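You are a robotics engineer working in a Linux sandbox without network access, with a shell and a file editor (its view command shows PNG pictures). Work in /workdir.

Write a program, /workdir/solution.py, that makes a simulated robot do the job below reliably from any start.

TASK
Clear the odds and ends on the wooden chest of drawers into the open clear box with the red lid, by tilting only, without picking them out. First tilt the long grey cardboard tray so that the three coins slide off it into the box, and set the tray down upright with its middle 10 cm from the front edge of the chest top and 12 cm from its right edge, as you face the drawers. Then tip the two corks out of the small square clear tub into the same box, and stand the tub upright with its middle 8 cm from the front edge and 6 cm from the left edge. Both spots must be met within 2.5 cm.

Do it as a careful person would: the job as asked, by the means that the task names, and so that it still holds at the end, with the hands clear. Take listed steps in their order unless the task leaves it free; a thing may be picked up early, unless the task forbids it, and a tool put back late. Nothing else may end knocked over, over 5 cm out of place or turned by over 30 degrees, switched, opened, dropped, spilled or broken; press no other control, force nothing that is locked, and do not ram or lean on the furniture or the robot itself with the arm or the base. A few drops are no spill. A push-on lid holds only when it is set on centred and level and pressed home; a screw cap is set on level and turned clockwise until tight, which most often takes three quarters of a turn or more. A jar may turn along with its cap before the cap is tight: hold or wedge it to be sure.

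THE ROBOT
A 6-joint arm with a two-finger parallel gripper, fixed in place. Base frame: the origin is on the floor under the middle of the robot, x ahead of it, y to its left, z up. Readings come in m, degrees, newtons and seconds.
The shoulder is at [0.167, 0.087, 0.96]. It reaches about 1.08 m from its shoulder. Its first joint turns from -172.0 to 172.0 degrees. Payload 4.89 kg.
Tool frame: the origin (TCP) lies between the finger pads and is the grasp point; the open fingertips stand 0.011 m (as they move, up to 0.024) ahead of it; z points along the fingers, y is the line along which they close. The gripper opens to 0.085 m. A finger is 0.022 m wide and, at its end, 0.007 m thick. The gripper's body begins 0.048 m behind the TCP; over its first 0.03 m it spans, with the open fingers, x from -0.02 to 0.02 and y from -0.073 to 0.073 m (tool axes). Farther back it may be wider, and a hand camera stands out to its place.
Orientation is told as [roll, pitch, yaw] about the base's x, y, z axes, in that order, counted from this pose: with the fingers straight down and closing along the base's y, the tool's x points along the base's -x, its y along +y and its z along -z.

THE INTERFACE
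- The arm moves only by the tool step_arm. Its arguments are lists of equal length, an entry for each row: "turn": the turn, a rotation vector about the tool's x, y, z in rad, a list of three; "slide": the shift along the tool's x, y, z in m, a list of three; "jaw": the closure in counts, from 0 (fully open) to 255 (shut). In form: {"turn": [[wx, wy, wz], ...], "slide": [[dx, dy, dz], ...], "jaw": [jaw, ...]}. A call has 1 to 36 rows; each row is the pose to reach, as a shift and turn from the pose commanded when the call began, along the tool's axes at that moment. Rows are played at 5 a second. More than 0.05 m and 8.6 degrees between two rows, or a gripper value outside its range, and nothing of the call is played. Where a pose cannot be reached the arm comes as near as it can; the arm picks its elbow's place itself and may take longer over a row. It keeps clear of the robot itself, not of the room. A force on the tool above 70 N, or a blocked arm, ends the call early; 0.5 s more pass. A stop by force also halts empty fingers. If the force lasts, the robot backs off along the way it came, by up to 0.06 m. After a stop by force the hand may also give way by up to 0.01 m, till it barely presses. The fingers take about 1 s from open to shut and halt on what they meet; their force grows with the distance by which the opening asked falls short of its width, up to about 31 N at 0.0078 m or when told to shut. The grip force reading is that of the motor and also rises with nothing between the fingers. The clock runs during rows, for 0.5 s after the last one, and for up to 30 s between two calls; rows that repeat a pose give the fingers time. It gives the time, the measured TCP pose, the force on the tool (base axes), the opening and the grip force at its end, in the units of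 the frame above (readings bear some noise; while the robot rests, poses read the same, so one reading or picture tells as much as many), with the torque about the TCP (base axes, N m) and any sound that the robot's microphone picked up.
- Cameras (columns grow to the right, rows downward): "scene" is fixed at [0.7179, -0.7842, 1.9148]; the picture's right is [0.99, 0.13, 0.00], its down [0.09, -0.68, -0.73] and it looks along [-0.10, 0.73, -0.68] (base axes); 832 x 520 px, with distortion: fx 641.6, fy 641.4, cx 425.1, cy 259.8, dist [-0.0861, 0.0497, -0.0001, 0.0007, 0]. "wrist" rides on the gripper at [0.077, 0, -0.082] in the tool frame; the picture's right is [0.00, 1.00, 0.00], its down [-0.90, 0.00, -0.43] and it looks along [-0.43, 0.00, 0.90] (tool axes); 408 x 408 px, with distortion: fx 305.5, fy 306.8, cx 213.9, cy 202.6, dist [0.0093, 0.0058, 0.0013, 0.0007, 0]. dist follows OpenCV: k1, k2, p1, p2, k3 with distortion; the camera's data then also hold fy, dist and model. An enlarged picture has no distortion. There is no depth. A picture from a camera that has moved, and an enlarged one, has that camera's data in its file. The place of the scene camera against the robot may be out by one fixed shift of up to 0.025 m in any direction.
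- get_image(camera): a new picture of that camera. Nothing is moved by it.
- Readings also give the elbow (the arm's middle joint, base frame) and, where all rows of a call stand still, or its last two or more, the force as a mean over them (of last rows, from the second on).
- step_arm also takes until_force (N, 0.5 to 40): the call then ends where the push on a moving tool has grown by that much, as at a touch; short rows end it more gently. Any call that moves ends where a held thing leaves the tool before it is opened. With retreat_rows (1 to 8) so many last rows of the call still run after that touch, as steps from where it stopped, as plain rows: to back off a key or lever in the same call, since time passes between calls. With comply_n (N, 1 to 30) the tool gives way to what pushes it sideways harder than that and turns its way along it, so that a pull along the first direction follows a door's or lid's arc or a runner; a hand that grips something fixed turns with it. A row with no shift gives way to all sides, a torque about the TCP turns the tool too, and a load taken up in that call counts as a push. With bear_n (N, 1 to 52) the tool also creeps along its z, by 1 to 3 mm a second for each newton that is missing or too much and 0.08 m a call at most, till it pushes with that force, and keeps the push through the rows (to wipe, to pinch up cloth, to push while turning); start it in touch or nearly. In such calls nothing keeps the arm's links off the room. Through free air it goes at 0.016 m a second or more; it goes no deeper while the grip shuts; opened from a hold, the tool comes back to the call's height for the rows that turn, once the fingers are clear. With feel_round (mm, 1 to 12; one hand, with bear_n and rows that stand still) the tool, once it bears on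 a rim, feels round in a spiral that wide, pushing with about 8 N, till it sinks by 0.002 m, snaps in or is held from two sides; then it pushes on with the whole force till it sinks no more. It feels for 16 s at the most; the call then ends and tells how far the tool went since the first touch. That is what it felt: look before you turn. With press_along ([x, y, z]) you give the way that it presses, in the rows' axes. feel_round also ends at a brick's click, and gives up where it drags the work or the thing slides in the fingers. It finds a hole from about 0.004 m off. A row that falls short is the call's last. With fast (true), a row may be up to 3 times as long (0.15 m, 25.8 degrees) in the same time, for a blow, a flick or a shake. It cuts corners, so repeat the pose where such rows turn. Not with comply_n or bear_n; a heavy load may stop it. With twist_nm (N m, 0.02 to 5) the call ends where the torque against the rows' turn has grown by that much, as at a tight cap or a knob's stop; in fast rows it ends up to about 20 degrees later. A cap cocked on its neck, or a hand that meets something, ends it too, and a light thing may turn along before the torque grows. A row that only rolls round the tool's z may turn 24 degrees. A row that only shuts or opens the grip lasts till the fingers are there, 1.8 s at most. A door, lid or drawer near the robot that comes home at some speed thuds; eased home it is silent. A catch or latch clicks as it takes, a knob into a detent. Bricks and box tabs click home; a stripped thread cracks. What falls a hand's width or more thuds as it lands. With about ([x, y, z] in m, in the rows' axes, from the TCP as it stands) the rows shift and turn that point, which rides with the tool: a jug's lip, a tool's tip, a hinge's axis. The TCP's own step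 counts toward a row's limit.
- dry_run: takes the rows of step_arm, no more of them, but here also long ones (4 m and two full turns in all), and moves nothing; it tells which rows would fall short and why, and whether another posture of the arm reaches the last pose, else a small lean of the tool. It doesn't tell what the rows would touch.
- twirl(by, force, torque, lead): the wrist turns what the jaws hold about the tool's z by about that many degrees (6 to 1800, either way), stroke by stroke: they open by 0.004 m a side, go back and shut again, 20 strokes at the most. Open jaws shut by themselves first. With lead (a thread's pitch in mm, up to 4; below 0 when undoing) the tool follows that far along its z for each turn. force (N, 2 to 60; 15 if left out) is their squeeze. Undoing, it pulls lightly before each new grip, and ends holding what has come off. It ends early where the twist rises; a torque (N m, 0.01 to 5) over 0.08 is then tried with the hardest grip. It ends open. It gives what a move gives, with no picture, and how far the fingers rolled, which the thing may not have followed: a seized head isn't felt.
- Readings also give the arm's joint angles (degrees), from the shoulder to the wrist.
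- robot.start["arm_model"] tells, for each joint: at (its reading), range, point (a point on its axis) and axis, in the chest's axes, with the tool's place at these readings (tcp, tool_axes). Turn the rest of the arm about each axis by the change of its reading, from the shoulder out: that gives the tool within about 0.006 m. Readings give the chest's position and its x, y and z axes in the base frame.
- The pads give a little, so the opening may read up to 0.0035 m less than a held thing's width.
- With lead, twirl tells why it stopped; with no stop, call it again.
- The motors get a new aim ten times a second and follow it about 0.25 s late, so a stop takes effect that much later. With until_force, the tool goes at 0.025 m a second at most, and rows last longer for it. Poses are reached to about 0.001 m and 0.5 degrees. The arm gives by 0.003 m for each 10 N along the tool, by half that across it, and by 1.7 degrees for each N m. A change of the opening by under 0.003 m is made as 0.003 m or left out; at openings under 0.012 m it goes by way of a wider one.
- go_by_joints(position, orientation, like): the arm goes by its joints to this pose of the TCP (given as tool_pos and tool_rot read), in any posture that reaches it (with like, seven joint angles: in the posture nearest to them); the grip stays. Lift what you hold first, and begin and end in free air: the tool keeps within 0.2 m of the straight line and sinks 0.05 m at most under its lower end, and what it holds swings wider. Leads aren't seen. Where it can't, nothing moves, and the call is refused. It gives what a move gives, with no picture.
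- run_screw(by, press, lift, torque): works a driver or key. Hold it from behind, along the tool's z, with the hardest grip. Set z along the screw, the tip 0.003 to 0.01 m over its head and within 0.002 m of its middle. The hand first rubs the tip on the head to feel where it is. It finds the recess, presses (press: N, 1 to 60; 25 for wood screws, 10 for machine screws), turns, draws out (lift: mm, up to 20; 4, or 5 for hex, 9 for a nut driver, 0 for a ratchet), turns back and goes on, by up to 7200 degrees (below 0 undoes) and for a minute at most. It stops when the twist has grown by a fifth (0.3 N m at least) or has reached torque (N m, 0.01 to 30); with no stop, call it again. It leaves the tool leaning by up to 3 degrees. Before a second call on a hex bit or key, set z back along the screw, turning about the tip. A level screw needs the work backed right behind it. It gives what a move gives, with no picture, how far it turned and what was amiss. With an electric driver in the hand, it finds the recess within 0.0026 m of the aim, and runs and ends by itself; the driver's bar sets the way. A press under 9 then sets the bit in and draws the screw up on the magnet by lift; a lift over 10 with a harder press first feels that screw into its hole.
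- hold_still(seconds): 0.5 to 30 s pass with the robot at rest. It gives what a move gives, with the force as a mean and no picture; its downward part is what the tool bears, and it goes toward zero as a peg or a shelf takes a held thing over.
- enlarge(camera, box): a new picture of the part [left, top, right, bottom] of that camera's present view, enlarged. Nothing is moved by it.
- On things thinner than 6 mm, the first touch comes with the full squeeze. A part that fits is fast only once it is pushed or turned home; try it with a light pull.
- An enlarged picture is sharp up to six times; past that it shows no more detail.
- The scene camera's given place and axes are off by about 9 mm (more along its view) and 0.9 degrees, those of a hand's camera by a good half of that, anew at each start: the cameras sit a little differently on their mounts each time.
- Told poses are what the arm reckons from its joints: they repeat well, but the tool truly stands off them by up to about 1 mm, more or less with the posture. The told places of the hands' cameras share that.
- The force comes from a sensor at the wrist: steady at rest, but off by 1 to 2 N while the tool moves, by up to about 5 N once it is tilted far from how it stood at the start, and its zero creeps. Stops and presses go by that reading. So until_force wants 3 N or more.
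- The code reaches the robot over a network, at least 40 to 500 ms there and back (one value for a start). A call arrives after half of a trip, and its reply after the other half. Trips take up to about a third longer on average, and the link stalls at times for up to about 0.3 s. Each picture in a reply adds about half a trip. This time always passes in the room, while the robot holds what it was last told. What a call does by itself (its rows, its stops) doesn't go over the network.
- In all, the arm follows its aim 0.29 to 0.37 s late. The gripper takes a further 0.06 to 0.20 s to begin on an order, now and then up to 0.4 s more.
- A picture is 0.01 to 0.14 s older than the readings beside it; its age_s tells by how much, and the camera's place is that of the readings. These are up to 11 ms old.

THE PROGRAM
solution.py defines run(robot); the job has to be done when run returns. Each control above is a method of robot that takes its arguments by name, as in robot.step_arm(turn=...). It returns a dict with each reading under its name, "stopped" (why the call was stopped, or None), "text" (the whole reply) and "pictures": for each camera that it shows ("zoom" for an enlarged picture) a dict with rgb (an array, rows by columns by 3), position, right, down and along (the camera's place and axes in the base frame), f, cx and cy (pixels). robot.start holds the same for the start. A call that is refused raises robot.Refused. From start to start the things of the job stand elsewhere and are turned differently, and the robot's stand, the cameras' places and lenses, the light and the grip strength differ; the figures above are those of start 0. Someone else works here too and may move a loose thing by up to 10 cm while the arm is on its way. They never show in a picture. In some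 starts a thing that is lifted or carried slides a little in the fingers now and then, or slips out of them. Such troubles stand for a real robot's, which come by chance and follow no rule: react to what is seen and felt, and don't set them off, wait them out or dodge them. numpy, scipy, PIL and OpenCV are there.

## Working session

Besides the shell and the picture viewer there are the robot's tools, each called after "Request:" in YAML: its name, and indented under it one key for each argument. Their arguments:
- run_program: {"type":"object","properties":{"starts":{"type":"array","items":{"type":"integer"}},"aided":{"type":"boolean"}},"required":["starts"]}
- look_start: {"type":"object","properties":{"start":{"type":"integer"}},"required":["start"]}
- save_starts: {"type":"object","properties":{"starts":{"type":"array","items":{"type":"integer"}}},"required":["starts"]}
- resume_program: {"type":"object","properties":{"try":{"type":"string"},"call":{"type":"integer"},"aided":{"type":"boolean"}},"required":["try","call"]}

Start 0 reads:
clock: 0.0
tool_pos: [0.3567, -0.1534, 1.3026]
tool_rot: [0.0, 0.0, -0.1]
wrist_force: [0.0, 0.0, 0.0]
moment: [0.0, 0.0, 0.0]
opening: 0.0852
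grasp_force: 0.0
joint angles: [-51.0, -19.3, 0.0, 81.4, 62.1, 90.0, -50.9]
elbow: [-0.023, 0.1139, 1.361]
chest position: [0.0001, -0.0, 0.9599]
chest axes: [[1.0, -0.0002, 0.0], [0.0002, 1.0, 0.0], [0.0, 0.0, 1.0]]
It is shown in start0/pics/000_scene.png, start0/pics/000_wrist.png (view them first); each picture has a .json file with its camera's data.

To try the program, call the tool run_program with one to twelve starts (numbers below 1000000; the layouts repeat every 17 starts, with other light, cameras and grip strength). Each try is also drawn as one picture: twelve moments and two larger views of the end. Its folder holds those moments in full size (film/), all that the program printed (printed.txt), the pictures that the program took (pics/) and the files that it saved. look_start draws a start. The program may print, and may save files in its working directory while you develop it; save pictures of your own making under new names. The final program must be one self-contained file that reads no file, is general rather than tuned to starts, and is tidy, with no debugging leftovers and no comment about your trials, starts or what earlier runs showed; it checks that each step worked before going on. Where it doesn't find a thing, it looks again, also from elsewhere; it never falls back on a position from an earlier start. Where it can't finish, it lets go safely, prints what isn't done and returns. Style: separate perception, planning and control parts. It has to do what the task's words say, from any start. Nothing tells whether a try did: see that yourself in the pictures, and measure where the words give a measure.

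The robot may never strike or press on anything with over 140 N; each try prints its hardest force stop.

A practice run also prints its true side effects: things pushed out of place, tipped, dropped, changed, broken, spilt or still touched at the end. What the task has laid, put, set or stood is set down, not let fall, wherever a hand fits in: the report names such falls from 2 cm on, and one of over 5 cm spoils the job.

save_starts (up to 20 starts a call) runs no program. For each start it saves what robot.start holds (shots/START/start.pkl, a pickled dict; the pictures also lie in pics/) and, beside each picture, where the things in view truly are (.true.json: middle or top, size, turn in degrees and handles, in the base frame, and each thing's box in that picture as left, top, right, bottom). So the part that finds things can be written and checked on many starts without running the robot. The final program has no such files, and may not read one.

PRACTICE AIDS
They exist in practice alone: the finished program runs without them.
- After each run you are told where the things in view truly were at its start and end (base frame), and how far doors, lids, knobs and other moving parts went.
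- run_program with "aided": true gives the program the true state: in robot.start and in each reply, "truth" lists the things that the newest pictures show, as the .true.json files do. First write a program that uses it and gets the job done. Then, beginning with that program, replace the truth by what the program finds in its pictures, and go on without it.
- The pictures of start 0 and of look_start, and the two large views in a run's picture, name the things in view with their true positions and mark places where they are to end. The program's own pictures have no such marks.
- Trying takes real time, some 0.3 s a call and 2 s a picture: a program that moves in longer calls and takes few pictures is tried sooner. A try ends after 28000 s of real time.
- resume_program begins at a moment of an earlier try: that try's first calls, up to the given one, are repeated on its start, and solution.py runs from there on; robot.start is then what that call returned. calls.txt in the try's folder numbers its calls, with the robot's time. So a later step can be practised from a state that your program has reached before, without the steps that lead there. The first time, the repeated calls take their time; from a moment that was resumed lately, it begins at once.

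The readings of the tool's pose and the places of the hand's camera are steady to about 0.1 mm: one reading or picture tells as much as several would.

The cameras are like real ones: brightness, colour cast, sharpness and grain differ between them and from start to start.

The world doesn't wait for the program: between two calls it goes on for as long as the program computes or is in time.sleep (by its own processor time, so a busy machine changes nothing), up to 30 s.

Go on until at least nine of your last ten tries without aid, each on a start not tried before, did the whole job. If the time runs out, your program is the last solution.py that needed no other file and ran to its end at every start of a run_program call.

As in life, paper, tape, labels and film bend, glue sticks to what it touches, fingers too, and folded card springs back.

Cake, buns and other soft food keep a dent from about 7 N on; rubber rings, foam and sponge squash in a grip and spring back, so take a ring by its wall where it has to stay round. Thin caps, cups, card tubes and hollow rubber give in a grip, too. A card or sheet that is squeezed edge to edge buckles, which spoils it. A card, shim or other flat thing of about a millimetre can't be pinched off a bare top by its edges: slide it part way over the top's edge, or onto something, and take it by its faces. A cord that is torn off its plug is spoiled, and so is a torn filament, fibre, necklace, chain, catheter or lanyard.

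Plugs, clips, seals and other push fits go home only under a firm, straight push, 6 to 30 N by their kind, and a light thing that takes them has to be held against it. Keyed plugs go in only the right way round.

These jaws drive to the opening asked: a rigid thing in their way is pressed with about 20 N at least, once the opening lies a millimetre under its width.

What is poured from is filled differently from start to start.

```bash
cd /workdir && ls -laR . | head -50 && cat start0/pics/*.json && nproc && free -g && python3 -c "import cv2,scipy,numpy,sys;print(cv2.__version__,scipy.__version__,numpy.__version__,sys.version)"
```

```text
.:
total 16
drwxr-xr-x  4 agent agent 4096 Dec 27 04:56 .
drwxr-xr-x 22 root  root  4096 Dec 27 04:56 ..
drwxr-xr-x  2 agent agent 4096 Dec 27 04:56 pics
drwxr-xr-x  3 agent agent 4096 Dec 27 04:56 start0

./pics:
total 8
drwxr-xr-x 2 agent agent 4096 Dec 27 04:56 .
drwxr-xr-x 4 agent agent 4096 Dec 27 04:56 ..

./start0:
total 12
drwxr-xr-x 3 agent agent 4096 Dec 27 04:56 .
drwxr-xr-x 4 agent agent 4096 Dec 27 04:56 ..
drwxr-xr-x 2 agent agent 4096 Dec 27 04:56 pics

./start0/pics:
total 940
drwxr-xr-x 2 agent agent   4096 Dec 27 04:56 .
drwxr-xr-x 3 agent agent   4096 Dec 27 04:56 ..
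-rw-r--r-- 1 agent agent    276 Jan  1  1970 000_scene.json
-rw-r--r-- 1 agent agent 701590 Jan  1  1970 000_scene.png
-rw-r--r-- 1 agent agent    275 Jan  1  1970 000_wrist.json
-rw-r--r-- 1 agent agent 241274 Jan  1  1970 000_wrist.png
{"position": [0.7179, -0.7842, 1.9148], "right": [0.9914, 0.1305, 0.0], "down": [0.0889, -0.6755, -0.732], "along": [-0.0955, 0.7257, -0.6813], "f": 641.6, "cx": 425.1, "cy": 259.8, "fy": 641.4, "dist": [-0.0861, 0.0497, -0.0001, 0.0007, 0], "model": "radial", "age_s": 0.129}{"position": [0.2797, -0.1535, 1.3837], "right": [0.0012, 1.0, -0.0018], "down": [0.9025, -0.0003, 0.4305], "along": [0.4305, -0.0022, -0.9025], "f": 305.5, "cx": 213.9, "cy": 202.6, "fy": 306.8, "dist": [0.0093, 0.0058, 0.0013, 0.0007, 0], "model": "radial", "age_s": 0.121}2
               total        used        free      shared  buff/cache   available
Mem:               3           0           3           0           0           3
Swap:              0           0           0
4.12.0 1.16.1 2.3.5 3.13.15 (main, Aug  5 2026, 12:25:43) [GCC 15.3.0]
```

View /workdir/start0/pics/000_scene.png

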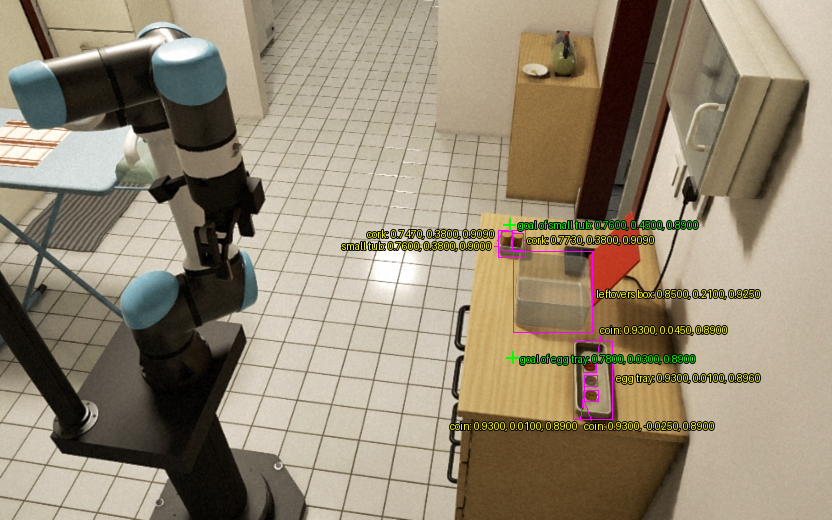

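View /workdir/start0/pics/000_wrist.png

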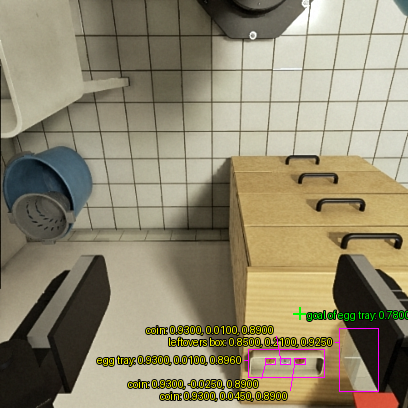

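Request:
save_starts:
  starts: [0,1,2,3,4,5,6,7,8,9,10,11,12,13,14,15,16]

```text
shots/0: start.pkl, pics/000_scene.true.json, pics/000_wrist.true.json
shots/1: start.pkl, pics/000_scene.true.json, pics/000_wrist.true.json
shots/2: start.pkl, pics/000_scene.true.json, pics/000_wrist.true.json
shots/3: start.pkl, pics/000_scene.true.json, pics/000_wrist.true.json
shots/4: start.pkl, pics/000_scene.true.json, pics/000_wrist.true.json
shots/5: start.pkl, pics/000_scene.true.json, pics/000_wrist.true.json
shots/6: start.pkl, pics/000_scene.true.json, pics/000_wrist.true.json
shots/7: start.pkl, pics/000_scene.true.json, pics/000_wrist.true.json
shots/8: start.pkl, pics/000_scene.true.json, pics/000_wrist.true.json
shots/9: start.pkl, pics/000_scene.true.json, pics/000_wrist.true.json
shots/10: start.pkl, pics/000_scene.true.json, pics/000_wrist.true.json
shots/11: start.pkl, pics/000_scene.true.json, pics/000_wrist.true.json
shots/12: start.pkl, pics/000_scene.true.json, pics/000_wrist.true.json
shots/13: start.pkl, pics/000_scene.true.json, pics/000_wrist.true.json
shots/14: start.pkl, pics/000_scene.true.json, pics/000_wrist.true.json
shots/15: start.pkl, pics/000_scene.true.json, pics/000_wrist.true.json
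shots/16: start.pkl, pics/000_scene.true.json, pics/000_wrist.true.json
```

```bash
cd /workdir && ls -R shots/0 && cat shots/0/pics/000_scene.true.json && python3 -c "
import pickle
s=pickle.load(open('shots/0/start.pkl','rb'))
for k,v in s.items():
    if k=='pictures':
        for c,p in v.items():
            print(c,{a:(b if a!='rgb' else b.shape) for a,b in p.items()})
    else: print(k,repr(v))
"
```

```text
shots/0:
pics
start.pkl

shots/0/pics:
000_scene.json
000_scene.png
000_scene.true.json
000_wrist.json
000_wrist.png
000_wrist.true.json
{"time_s": 0.0, "things": [{"name": "egg tray", "centre": [0.93, 0.01, 0.896], "size": [0.17, 0.065, 0.022], "yaw": -90.0, "tilt": 0, "foot_top_z": [0.885, 0.907], "box": [573, 341, 612, 419]}, {"name": "leftovers box", "centre": [0.85, 0.21, 0.925], "size": [0.15, 0.15, 0.08], "yaw": -90.0, "tilt": 0, "foot_top_z": [0.885, 0.965], "box": [513, 251, 592, 332]}, {"name": "coin", "centre": [0.93, -0.025, 0.89], "size": [0.024, 0.024, 0.002], "yaw": -90.0, "tilt": 0, "foot_top_z": [0.889, 0.891], "box": [584, 390, 598, 401]}, {"name": "coin", "centre": [0.93, 0.01, 0.89], "size": [0.024, 0.024, 0.002], "yaw": -90.0, "tilt": 0, "foot_top_z": [0.889, 0.891], "box": [584, 375, 597, 386]}, {"name": "coin", "centre": [0.93, 0.045, 0.89], "size": [0.024, 0.024, 0.002], "yaw": -90.0, "tilt": 0, "foot_top_z": [0.889, 0.891], "box": [583, 361, 596, 372]}, {"name": "small tub", "centre": [0.76, 0.38, 0.9], "size": [0.06, 0.06, 0.03], "yaw": -90.0, "tilt": 0, "foot_top_z": [0.885, 0.915], "box": [498, 230, 525, 257]}, {"name": "cork", "centre": [0.773, 0.38, 0.909], "size": [0.022, 0.022, 0.04], "yaw": -90.0, "tilt": 0, "foot_top_z": [0.889, 0.929], "box": [512, 233, 523, 250]}, {"name": "cork", "centre": [0.747, 0.38, 0.909], "size": [0.022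, 0.022, 0.04], "yaw": -90.0, "tilt": 0, "foot_top_z": [0.889, 0.929], "box": [501, 231, 512, 250]}]}stopped None
text 'clock: 0.0\ntool_pos: [0.3567, -0.1534, 1.3026]\ntool_rot: [0.0, 0.0, -0.1]\nwrist_force: [0.0, 0.0, 0.0]\nmoment: [0.0, 0.0, 0.0]\nopening: 0.0852\ngrasp_force: 0.0\njoint angles: [-51.0, -19.3, 0.0, 81.4, 62.1, 90.0, -50.9]\nelbow: [-0.023, 0.1139, 1.361]\nchest position: [0.0001, -0.0, 0.9599]\nchest axes: [[1.0, -0.0002, 0.0], [0.0002, 1.0, 0.0], [0.0, 0.0, 1.0]]'
clock 0.0
tool_pos [0.3567, -0.1534, 1.3026]
tool_rot [0.0, 0.0, -0.1]
wrist_force [0.0, 0.0, 0.0]
moment [0.0, 0.0, 0.0]
opening 0.0852
grasp_force 0.0
joint angles [-51.0, -19.3, 0.0, 81.4, 62.1, 90.0, -50.9]
elbow [-0.023, 0.1139, 1.361]
chest position [0.0001, -0.0, 0.9599]
chest axes [[1.0, -0.0002, 0.0], [0.0002, 1.0, 0.0], [0.0, 0.0, 1.0]]
scene {'position': array([ 0.7179, -0.7842,  1.9148]), 'right': array([0.9914, 0.1305, 0.    ]), 'down': array([ 0.0889, -0.6755, -0.732 ]), 'along': array([-0.0955,  0.7257, -0.6813]), 'f': 641.6, 'cx': 425.1, 'cy': 259.8, 'fy': 641.4, 'dist': array([-0.0861,  0.0497, -0.0001,  0.0007,  0.    ]), 'model': 'radial', 'age_s': 0.129, 'rgb': (520, 832, 3)}
wrist {'position': array([ 0.2797, -0.1535,  1.3837]), 'right': array([ 0.0012,  1.    , -0.0018]), 'down': array([ 9.025e-01, -3.000e-04,  4.305e-01]), 'along': array([ 0.4305, -0.0022, -0.9025]), 'f': 305.5, 'cx': 213.9, 'cy': 202.6, 'fy': 306.8, 'dist': array([0.0093, 0.0058, 0.0013, 0.0007, 0.    ]), 'model': 'radial', 'age_s': 0.121, 'rgb': (408, 408, 3)}
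arm_model {'at': [-50.97, -19.32, 0.0, 81.4, 62.12, 90.03, -50.9], 'range': [[-170.0, 170.0], [-95.0, 112.0], [0.0, 0.0], [2.0, 164.0], [-66.0, 273.0], [-170.0, 170.0], [-175.0, 175.0]], 'point': [[0.06, 0.0, 0.0], [0.1672, 0.0869, 0.0], [0.1672, 0.0869, 0.0], [-0.0231, 0.1136, 0.4011], [0.1951, -0.1555, 0.5846], [0.2937, -0.0755, 0.5846], [0.3567, -0.1532, 0.4846]], 'axis': [[0.0, 0.0, 1.0], [0.7768, 0.6298, 0.0], [0.0, 0.0, 0.0], [0.7768, 0.6298, 0.0], [-0.7768, -0.6298, 0.0], [-0.6298, 0.7768, -0.0005], [-0.0001, -0.0007, -1.0]], 'slides': [False, False, False, False, False, False, False], 'tcp': [0.3567, -0.1534, 0.3426], 'tool_axes': [[-1.0, 0.0012, 0.0001], [0.0012, 1.0, -0.0007], [-0.0001, -0.0007, -1.0]]}
```

```bash
cd /workdir && python3 -c "
import pickle,json
for i in range(17):
    s=pickle.load(open(f'shots/{i}/start.pkl','rb'))
    t=json.load(open(f'shots/{i}/pics/000_scene.true.json'))
    print(i,s['tool_pos'],s['tool_rot'],s['joint angles'],s['chest position'],s['chest axes'][0],s['scene']['position'],s['scene']['along'],s['scene']['f'],s['scene']['rgb'].shape,s['wrist']['f'],s['wrist']['rgb'].shape, s['arm_model']['point'][1])
    for x in t['things']: print('    ',x['name'],x['centre'],x['size'],x['yaw'],x['foot_top_z'])
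"
python3 -c "
import cv2,numpy as np
for g in range(3):
    ims=[]
    for i in range(g*6,g*6+6):
        if i<17:
            im=cv2.imread(f'/workdir/shots/{i}/pics/000_scene.png'); cv2.putText(im,str(i),(10,30),0,1,(0,0,255),2)
        else: im=np.zeros_like(im)
        ims.append(cv2.resize(im,(832,520)))
    cv2.imwrite(f'/tmp/m{g}.png',np.vstack([np.hstack(ims[j*2:j*2+2]) for j in range(3)]))
"
```

```text
Traceback (most recent call last):
  File "<string>", line 6, in <module>
    print(i,s['tool_pos'],s['tool_rot'],s['joint angles'],s['chest position'],s['chest axes'][0],s['scene']['position'],s['scene']['along'],s['scene']['f'],s['scene']['rgb'].shape,s['wrist']['f'],s['wrist']['rgb'].shape, s['arm_model']['point'][1])
                                                                                                 ~^^^^^^^^^
KeyError: 'scene'
```

View /tmp/m0.png

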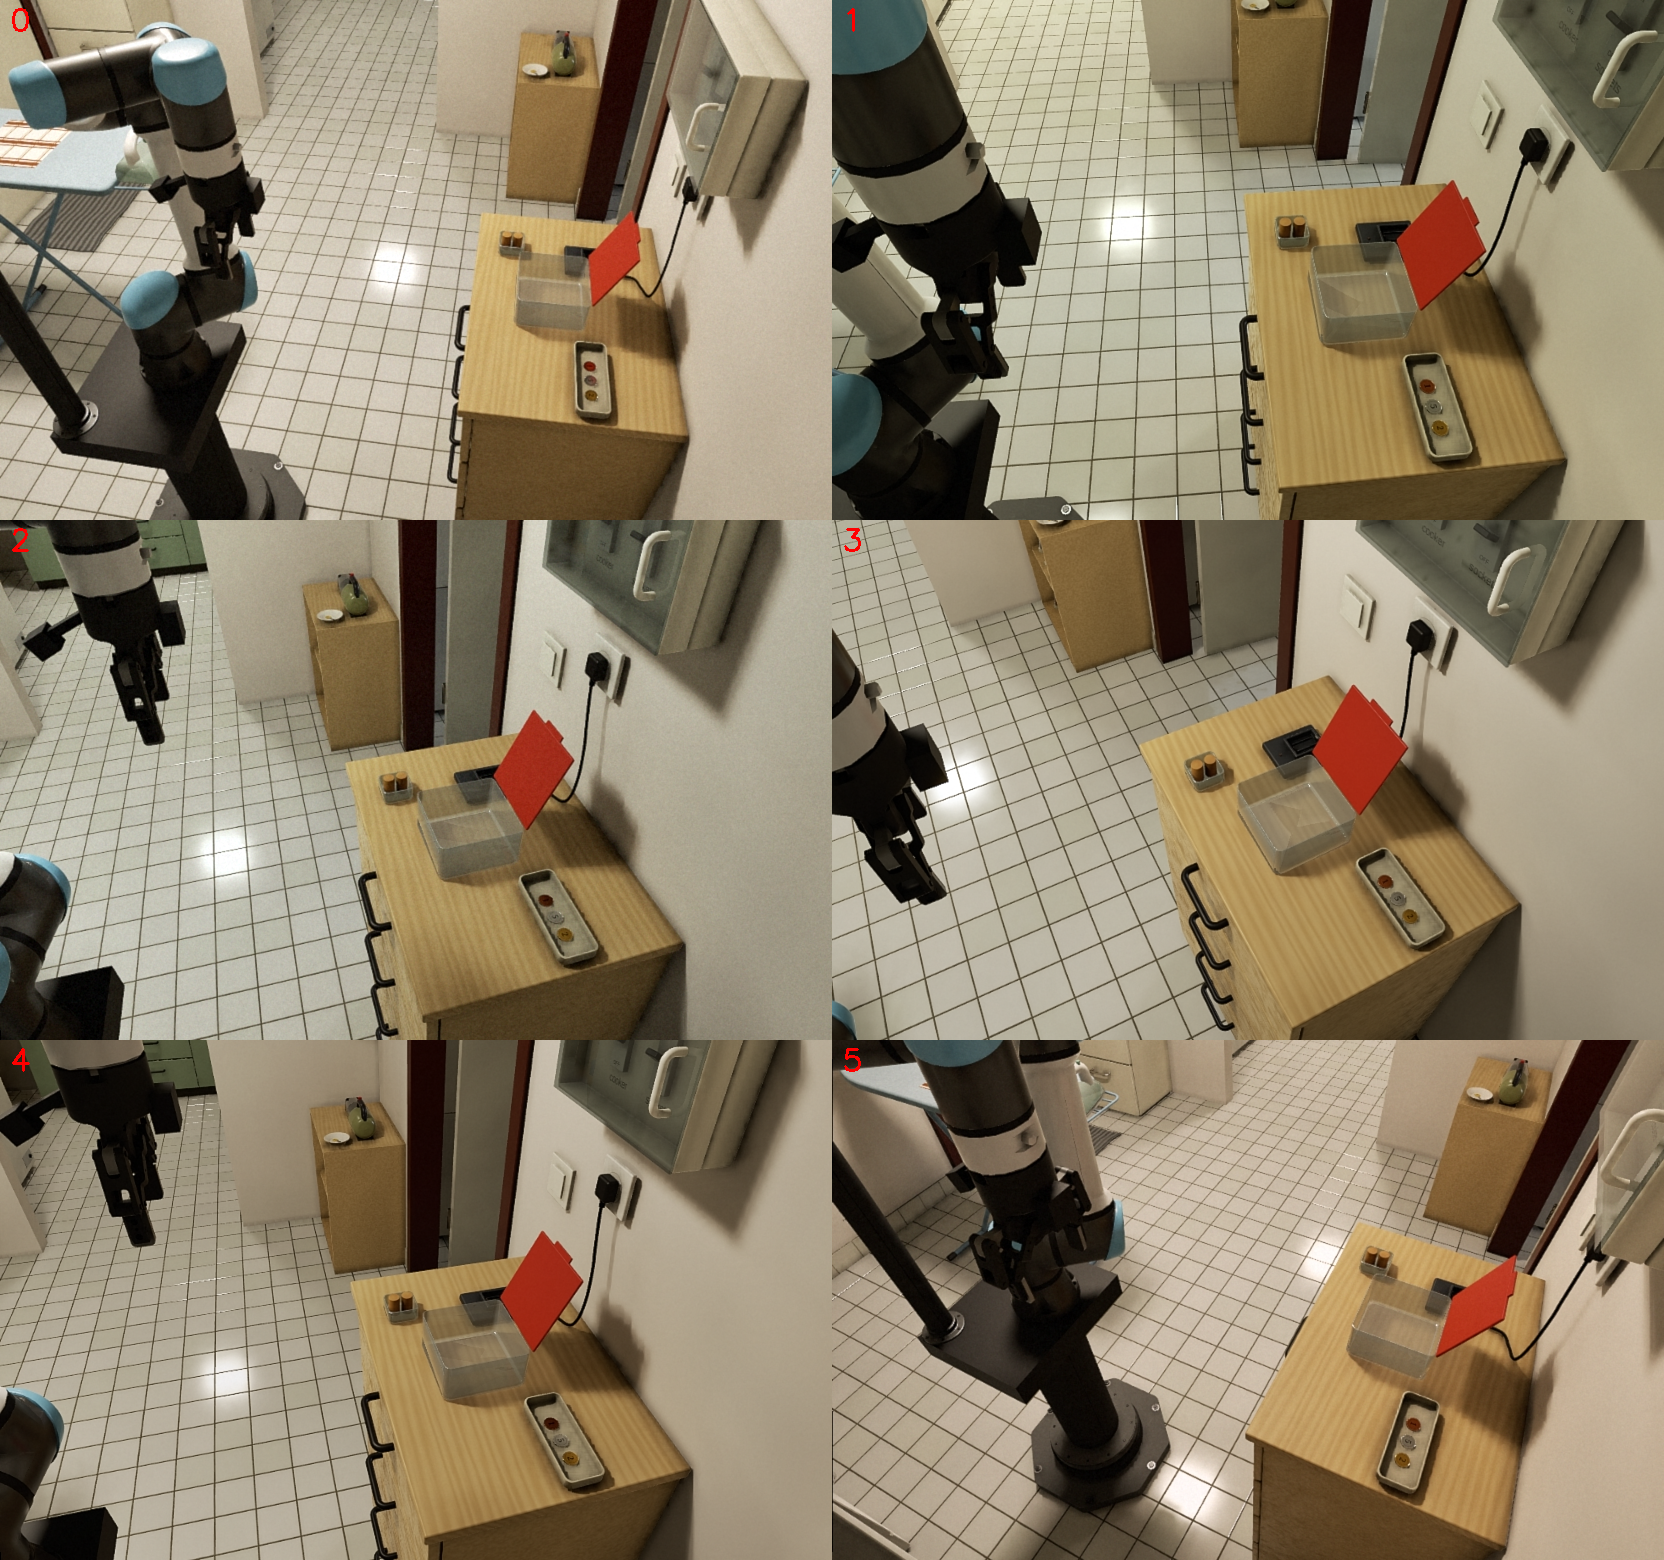

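```bash
cd /workdir && python3 -c "
import pickle,json
for i in range(17):
    s=pickle.load(open(f'shots/{i}/start.pkl','rb'))
    t=json.load(open(f'shots/{i}/pics/000_scene.true.json'))
    p=s['pictures']
    print(i,s['tool_pos'],s['tool_rot'],s['joint angles'],s['chest position'],s['chest axes'][0],p['scene']['position'],p['scene']['along'],p['scene']['f'],p['scene']['rgb'].shape,p['wrist']['f'],p['wrist']['rgb'].shape, s['arm_model']['point'][1])
    for x in t['things']: print('    ',x['name'],x['centre'],x['size'],x['yaw'],x['foot_top_z'])
"

```

```text
0 [0.3567, -0.1534, 1.3026] [0.0, 0.0, -0.1] [-51.0, -19.3, 0.0, 81.4, 62.1, 90.0, -50.9] [0.0001, -0.0, 0.9599] [1.0, -0.0002, 0.0] [ 0.7179 -0.7842  1.9148] [-0.0955  0.7257 -0.6813] 641.6 (520, 832, 3) 305.5 (408, 408, 3) [0.1672, 0.0869, 0.0]
     egg tray [0.93, 0.01, 0.896] [0.17, 0.065, 0.022] -90.0 [0.885, 0.907]
     leftovers box [0.85, 0.21, 0.925] [0.15, 0.15, 0.08] -90.0 [0.885, 0.965]
     coin [0.93, -0.025, 0.89] [0.024, 0.024, 0.002] -90.0 [0.889, 0.891]
     coin [0.93, 0.01, 0.89] [0.024, 0.024, 0.002] -90.0 [0.889, 0.891]
     coin [0.93, 0.045, 0.89] [0.024, 0.024, 0.002] -90.0 [0.889, 0.891]
     small tub [0.76, 0.38, 0.9] [0.06, 0.06, 0.03] -90.0 [0.885, 0.915]
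     cork [0.773, 0.38, 0.909] [0.022, 0.022, 0.04] -90.0 [0.889, 0.929]
     cork [0.747, 0.38, 0.909] [0.022, 0.022, 0.04] -90.0 [0.889, 0.929]
1 [0.3813, -0.0726, 1.3046] [0.1, 0.0, 0.0] [-36.7, -19.8, 0.0, 81.3, 61.5, 89.9, -36.7] [-0.0, 0.0001, 0.96] [1.0, -0.0002, 0.0] [ 0.5596 -0.3931  1.7317] [ 0.0712  0.655  -0.7523] 589.6 (520, 832, 3) 305.5 (408, 408, 3) [0.1425, 0.1106, 0.0]
     egg tray [0.88, 0.01, 0.896] [0.17, 0.065, 0.022] -90.0 [0.885, 0.907]
     leftovers box [0.8, 0.21, 0.925] [0.15, 0.15, 0.08] -90.0 [0.885, 0.965]
     coin [0.88, -0.025, 0.89] [0.024, 0.024, 0.002] -90.0 [0.889, 0.891]
     coin [0.88, 0.01, 0.89] [0.024, 0.024, 0.002] -90.0 [0.889, 0.891]
     coin [0.88, 0.045, 0.89] [0.024, 0.024, 0.002] -90.0 [0.889, 0.891]Traceback (most recent call last):
  File "<string>", line 8, in <module>
    for x in t['things']: print('    ',x['name'],x['centre'],x['size'],x['yaw'],x['foot_top_z'])
                                                 ~^^^^^^^^^^
KeyError: 'centre'
```

View /tmp/m1.png

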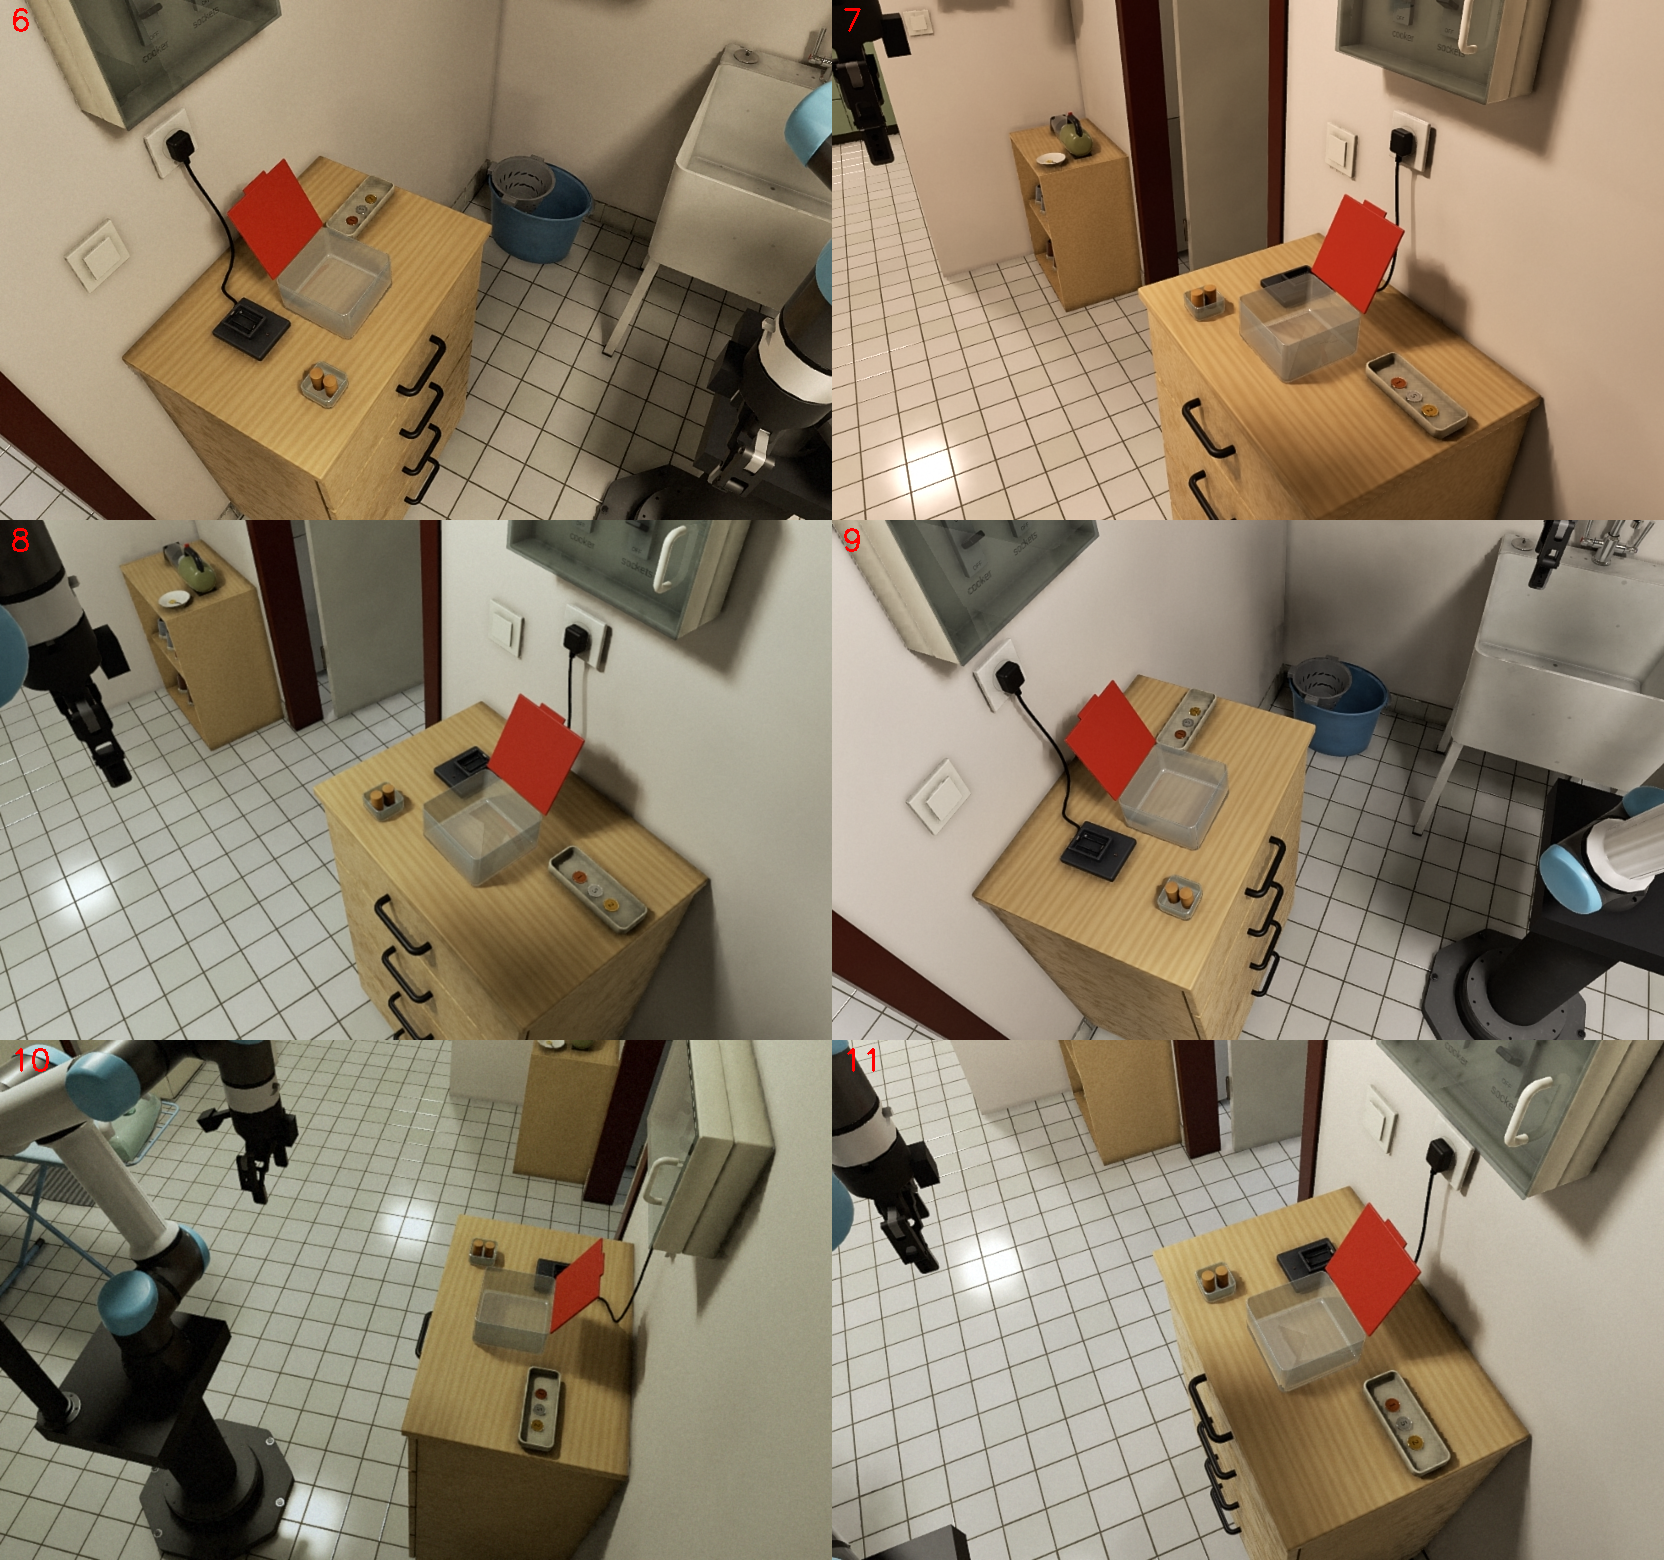

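View /tmp/m2.png

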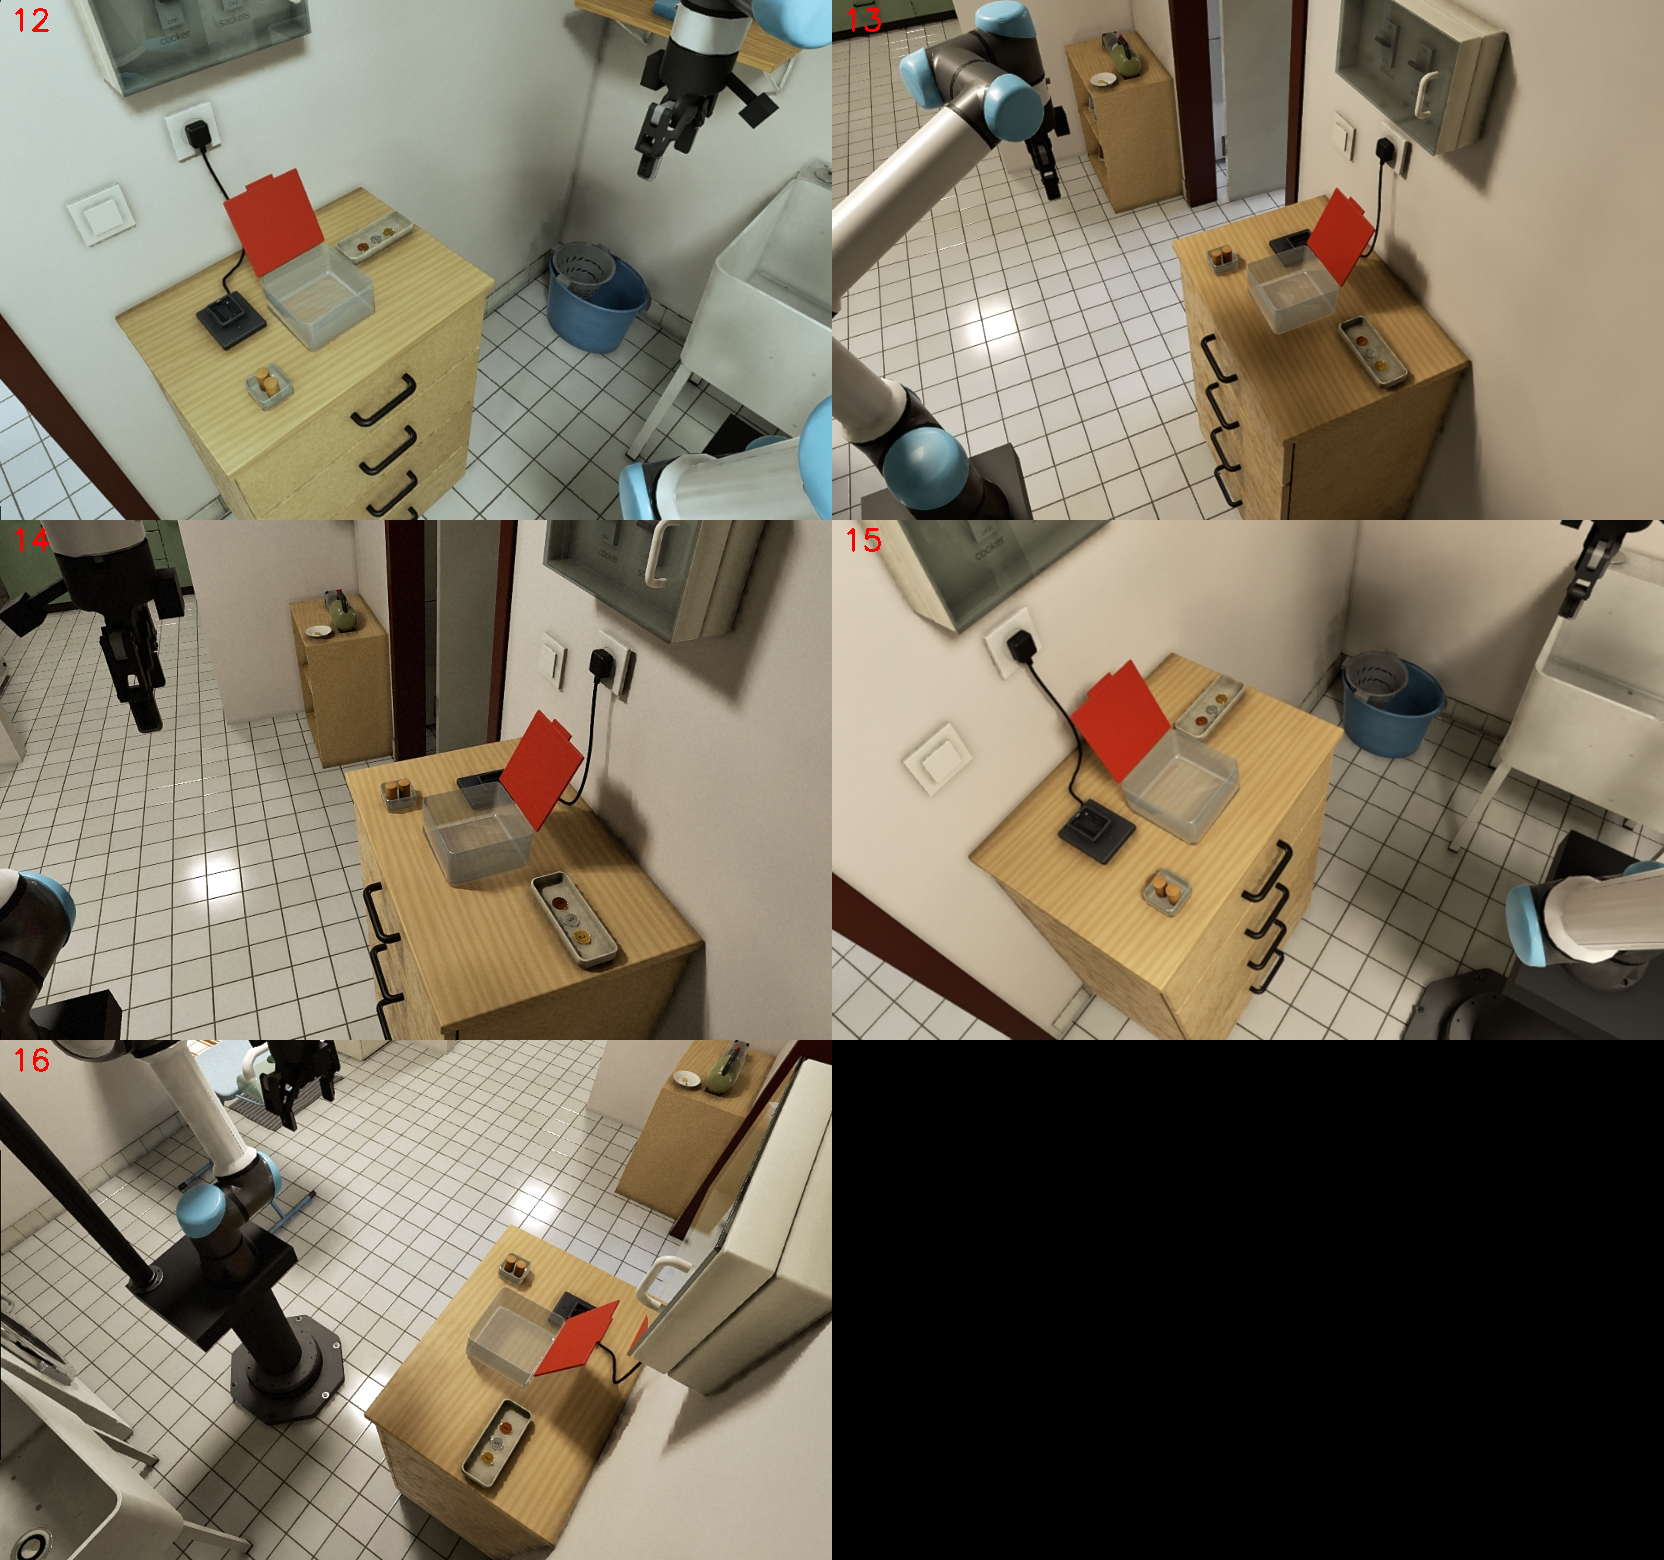

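```bash
cd /workdir && python3 -c "
import pickle,json
for i in range(17):
    s=pickle.load(open(f'shots/{i}/start.pkl','rb'))
    t=json.load(open(f'shots/{i}/pics/000_scene.true.json'))
    p=s['pictures']
    print(i,s['tool_pos'],s['tool_rot'],s['joint angles'],s['chest position'][2],p['scene']['position'],p['scene']['f'],p['wrist']['f'])
    for x in t['things']:
        if x['name'] in('coin','cork'): continue
        print('    ',x['name'],x.get('centre'),x.get('size'),x.get('yaw')) if 'centre' in x else print('    ',x)
"

```

```text
0 [0.3567, -0.1534, 1.3026] [0.0, 0.0, -0.1] [-51.0, -19.3, 0.0, 81.4, 62.1, 90.0, -50.9] 0.9599 [ 0.7179 -0.7842  1.9148] 641.6 305.5
     egg tray [0.93, 0.01, 0.896] [0.17, 0.065, 0.022] -90.0
     leftovers box [0.85, 0.21, 0.925] [0.15, 0.15, 0.08] -90.0
     small tub [0.76, 0.38, 0.9] [0.06, 0.06, 0.03] -90.0
1 [0.3813, -0.0726, 1.3046] [0.1, 0.0, 0.0] [-36.7, -19.8, 0.0, 81.3, 61.5, 89.9, -36.7] 0.96 [ 0.5596 -0.3931  1.7317] 589.6 305.5
     egg tray [0.88, 0.01, 0.896] [0.17, 0.065, 0.022] -90.0
     leftovers box [0.8, 0.21, 0.925] [0.15, 0.15, 0.08] -90.0
     {'name': 'hall chest top', 'top': [0.73, 0.21, 0.885], 'size': [0.54, 0.16], 'yaw': -90.0}
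     small tub [0.71, 0.38, 0.9] [0.06, 0.06, 0.03] -90.0
2 [0.3795, 0.0811, 1.2936] [0.0, 0.1, 0.0] [-9.7, -20.4, 0.0, 83.5, 63.0, 90.0, -9.7] 0.96 [ 0.5174 -0.5172  1.641 ] 579.8 305.5
     egg tray [0.88, -0.04, 0.896] [0.17, 0.065, 0.022] -90.0
     leftovers box [0.8, 0.16, 0.925] [0.15, 0.15, 0.08] -90.0
     {'name': 'hall chest top', 'top': [0.73, 0.16, 0.885], 'size': [0.54, 0.16], 'yaw': -90.0}
     small tub [0.71, 0.33, 0.9] [0.06, 0.06, 0.03] -90.0
3 [0.3785, 0.0866, 1.3457] [0.0, -0.1, -0.1] [-8.8, -16.8, 0.0, 72.5, 55.8, 90.0, -8.7] 0.96 [ 0.4912 -0.2883  1.8221] 641.6 305.5
     egg tray [0.93, 0.01, 0.896] [0.17, 0.065, 0.022] -90.0
     leftovers box [0.85, 0.21, 0.925] [0.15, 0.15, 0.08] -90.0
     {'name': 'hall chest top', 'top': [0.78, 0.21, 0.885], 'size': [0.54, 0.16], 'yaw': -90.0}
     small tub [0.76, 0.38, 0.9] [0.06, 0.06, 0.03] -90.0
4 [0.3797, 0.0807, 1.3344] [0.1, -0.1, 0.0] [-9.8, -17.7, 0.0, 75.0, 57.4, 89.9, -9.9] 0.96 [ 0.5226 -0.4718  1.6361] 577.8 305.5
     egg tray [0.88, 0.01, 0.896] [0.17, 0.065, 0.022] -90.0
     leftovers box [0.8, 0.21, 0.925] [0.15, 0.15, 0.08] -90.0
     {'name': 'hall chest top', 'top': [0.73, 0.21, 0.885], 'size': [0.54, 0.16], 'yaw': -90.0}
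     small tub [0.71, 0.38, 0.9] [0.06, 0.06, 0.03] -90.0
5 [0.4225, -0.2154, 1.2544] [0.0, -0.1, 0.0] [-49.3, -10.1, 0.0, 82.6, 72.6, 89.9, -49.2] 0.96 [ 0.8229 -0.4936  1.6881] 519.2 305.5
     egg tray [0.88, -0.04, 0.896] [0.17, 0.065, 0.022] -90.0
     leftovers box [0.8, 0.16, 0.925] [0.15, 0.15, 0.08] -90.0
     {'name': 'hall chest top', 'top': [0.73, 0.16, 0.885], 'size': [0.54, 0.16], 'yaw': -90.0}
     small tub [0.71, 0.33, 0.9] [0.06, 0.06, 0.03] -90.0
6 [0.2322, 0.3678, 1.2542] [0.0, 0.0, 0.0] [45.6, -12.2, 0.0, 84.2, 72.0, 90.0, 45.7] 0.9601 [0.3795 0.7362 1.843 ] 641.6 305.5
     egg tray [0.93, 0.01, 0.896] [0.17, 0.065, 0.022] -90.0
     leftovers box [0.85, 0.21, 0.925] [0.15, 0.15, 0.08] -90.0
     {'name': 'hall chest top', 'top': [0.78, 0.21, 0.885], 'size': [0.54, 0.16], 'yaw': -90.0}
     small tub [0.76, 0.38, 0.9] [0.06, 0.06, 0.03] -90.0
7 [0.2859, 0.2615, 1.3415] [0.0, 0.0, 0.0] [26.4, -15.0, 0.0, 72.1, 57.0, 90.0, 26.3] 0.9601 [ 0.3141 -0.4884  1.5987] 641.6 305.5
     egg tray [0.88, 0.01, 0.896] [0.17, 0.065, 0.022] -90.0
     leftovers box [0.8, 0.21, 0.925] [0.15, 0.15, 0.08] -90.0
     {'name': 'hall chest top', 'top': [0.73, 0.21, 0.885], 'size': [0.54, 0.16], 'yaw': -90.0}
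     small tub [0.71, 0.38, 0.9] [0.06, 0.06, 0.03] -90.0
8 [0.3225, 0.2164, 1.3444] [0.1, -0.1, 0.0] [16.2, -15.6, 0.0, 72.0, 56.5, 89.9, 16.2] 0.96 [ 0.32   -0.3494  1.7745] 641.6 305.5
     egg tray [0.88, -0.04, 0.896] [0.17, 0.065, 0.022] -90.0
     leftovers box [0.8, 0.16, 0.925] [0.15, 0.15, 0.08] -90.0
     {'name': 'hall chest top', 'top': [0.73, 0.16, 0.885], 'size': [0.54, 0.16], 'yaw': -90.0}
     small tub [0.71, 0.33, 0.9] [0.06, 0.06, 0.03] -90.0
9 [0.3796, -0.081, 1.3456] [-0.1, -0.1, -0.1] [-38.1, -16.8, 0.0, 72.6, 55.9, 90.0, -38.1] 0.9601 [0.4771 0.7297 1.7907] 593.3 305.5
     egg tray [0.93, 0.01, 0.896] [0.17, 0.065, 0.022] -90.0
     leftovers box [0.85, 0.21, 0.925] [0.15, 0.15, 0.08] -90.0
     {'name': 'hall chest top', 'top': [0.78, 0.21, 0.885], 'size': [0.54, 0.16], 'yaw': -90.0}
     small tub [0.76, 0.38, 0.9] [0.06, 0.06, 0.03] -90.0
10 [0.3773, 0.0916, 1.2976] [0.0, 0.0, 0.0] [-7.9, -20.1, 0.0, 82.7, 62.6, 90.0, -7.8] 0.9602 [ 0.7875 -0.6214  1.9939] 641.6 305.5
     egg tray [0.88, 0.01, 0.896] [0.17, 0.065, 0.022] -90.0
     leftovers box [0.8, 0.21, 0.925] [0.15, 0.15, 0.08] -90.0
     {'name': 'hall chest top', 'top': [0.73, 0.21, 0.885], 'size': [0.54, 0.16], 'yaw': -90.0}
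     small tub [0.71, 0.38, 0.9] [0.06, 0.06, 0.03] -90.0
11 [0.3335, 0.2944, 1.2483] [0.1, 0.0, 0.0] [27.6, -13.0, 0.0, 85.8, 72.8, 89.9, 27.6] 0.9599 [ 0.4912 -0.3291  1.8369] 641.6 305.5
     egg tray [0.88, -0.04, 0.896] [0.17, 0.065, 0.022] -90.0
     leftovers box [0.8, 0.16, 0.925] [0.15, 0.15, 0.08] -90.0
     {'name': 'hall chest top', 'top': [0.73, 0.16, 0.885], 'size': [0.54, 0.16], 'yaw': -90.0}
     small tub [0.71, 0.33, 0.9] [0.06, 0.06, 0.03] -90.0
12 [0.3804, -0.078, 1.3009] [0.0, -0.1, 0.0] [-37.7, -20.0, 0.0, 82.1, 62.2, 90.0, -37.7] 0.9601 [0.1393 0.5609 1.71  ] 578.5 305.5
     egg tray [0.88, 0.01, 0.896] [0.17, 0.065, 0.022] -90.0
     leftovers box [0.8, 0.21, 0.925] [0.15, 0.15, 0.08] -90.0
     {'name': 'hall chest top', 'top': [0.73, 0.21, 0.885], 'size': [0.54, 0.16], 'yaw': -90.0}
     small tub [0.71, 0.38, 0.9] [0.06, 0.06, 0.03] -90.0
13 [0.3807, 0.2833, 1.2729] [0.0, 0.0, 0.0] [23.2, -8.4, 0.0, 78.3, 70.0, 90.0, 23.2] 0.96 [ 0.3276 -0.6776  1.938 ] 641.6 305.5
     egg tray [0.88, -0.04, 0.896] [0.17, 0.065, 0.022] -90.0
     leftovers box [0.8, 0.16, 0.925] [0.15, 0.15, 0.08] -90.0
     {'name': 'hall chest top', 'top': [0.73, 0.16, 0.885], 'size': [0.54, 0.16], 'yaw': -90.0}
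     small tub [0.71, 0.33, 0.9] [0.06, 0.06, 0.03] -90.0
14 [0.385, 0.0501, 1.3292] [0.0, 0.0, 0.0] [-15.3, -18.2, 0.0, 76.2, 58.1, 90.0, -15.3] 0.96 [ 0.4933 -0.5246  1.6208] 579.2 305.5
     egg tray [0.88, -0.04, 0.896] [0.17, 0.065, 0.022] -90.0
     leftovers box [0.8, 0.16, 0.925] [0.15, 0.15, 0.08] -90.0
     {'name': 'hall chest top', 'top': [0.73, 0.16, 0.885], 'size': [0.54, 0.16], 'yaw': -90.0}
     small tub [0.71, 0.33, 0.9] [0.06, 0.06, 0.03] -90.0
15 [0.3535, -0.1599, 1.3145] [0.0, 0.0, 0.0] [-52.2, -18.5, 0.0, 78.9, 60.4, 90.0, -52.2] 0.9602 [0.367  0.5898 1.8056] 597.0 305.5
     egg tray [0.88, -0.04, 0.896] [0.17, 0.065, 0.022] -90.0
     leftovers box [0.8, 0.16, 0.925] [0.15, 0.15, 0.08] -90.0
     {'name': 'hall chest top', 'top': [0.73, 0.16, 0.885], 'size': [0.54, 0.16], 'yaw': -90.0}
     small tub [0.71, 0.33, 0.9] [0.06, 0.06, 0.03] -90.0
16 [0.3656, 0.1302, 1.316] [0.0, 0.0, 0.0] [-0.7, -18.6, 0.0, 78.7, 60.1, 90.0, -0.7] 0.9601 [ 0.9035 -0.3041  1.8036] 477.8 305.5
     egg tray [0.88, -0.04, 0.896] [0.17, 0.065, 0.022] -90.0
     leftovers box [0.8, 0.16, 0.925] [0.15, 0.15, 0.08] -90.0
     {'name': 'hall chest top', 'top': [0.73, 0.16, 0.885], 'size': [0.54, 0.16], 'yaw': -90.0}
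     small tub [0.71, 0.33, 0.9] [0.06, 0.06, 0.03] -90.0
```

```bash
mkdir -p /workdir/dev && cd /workdir && cat > solution.py <<'EOF'
import numpy as np, pickle, time
from scipy.spatial.transform import Rotation as Rot
R0=np.diag([-1.,1,-1])
def pose(r): return np.array(r['tool_pos']), Rot.from_euler('xyz',r['tool_rot'],degrees=True).as_matrix()@R0
class A:
    def __init__(s,robot): s.robot=robot; s.r=robot.start; s.jaw=0
    def go(s,p,R,**kw):
        p0,Rr=pose(s.r)
        rv=Rot.from_matrix(Rr.T@R).as_rotvec(); d=Rr.T@(np.array(p)-p0)
        n=int(max(2,np.ceil(np.linalg.norm(d)/0.035),np.ceil(np.degrees(np.linalg.norm(rv))/7)))
        ts=np.arange(1,n+1)/n
        s.r=s.robot.step_arm(turn=[(rv*t).tolist() for t in ts],slide=[(d*t).tolist() for t in ts],jaw=[s.jaw]*n,**kw)
        print(s.r['text'], list(s.r.get('pictures',{})))
def ori(yaw,lean):
    return Rot.from_euler('z',yaw,degrees=True).as_matrix()@Rot.from_euler('y',lean,degrees=True).as_matrix()@R0
def run(robot):
    a=A(robot); out=[]
    print(robot.start.get('truth'))
    def snap(box=None,cam='wrist'):
        r=robot.get_image(camera=cam) if box is None else robot.enlarge(camera=cam,box=box)
        print(r['text'],list(r), {k:{kk:(vv if kk!='rgb' else vv.shape) for kk,vv in v.items()} for k,v in r['pictures'].items()})
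        out.append(r)
    a.go([0.6,0.21,1.30],ori(0,-10)); snap(); snap([0,0,408,408]); snap([100,100,300,300])
    snap([100,0,300,260],'scene')
    a.go([0.70,0.21,1.25],ori(0,0)); snap(); snap(cam='scene')
    a.go([0.80,0.01,1.10],ori(0,0)); snap(); snap([104,104,304,304])
    a.go([0.75,0.38,1.10],ori(0,0)); snap(); snap([104,104,304,304])
    pickle.dump(out,open('out.pkl','wb'))
EOF
```

```text
(no output)
```

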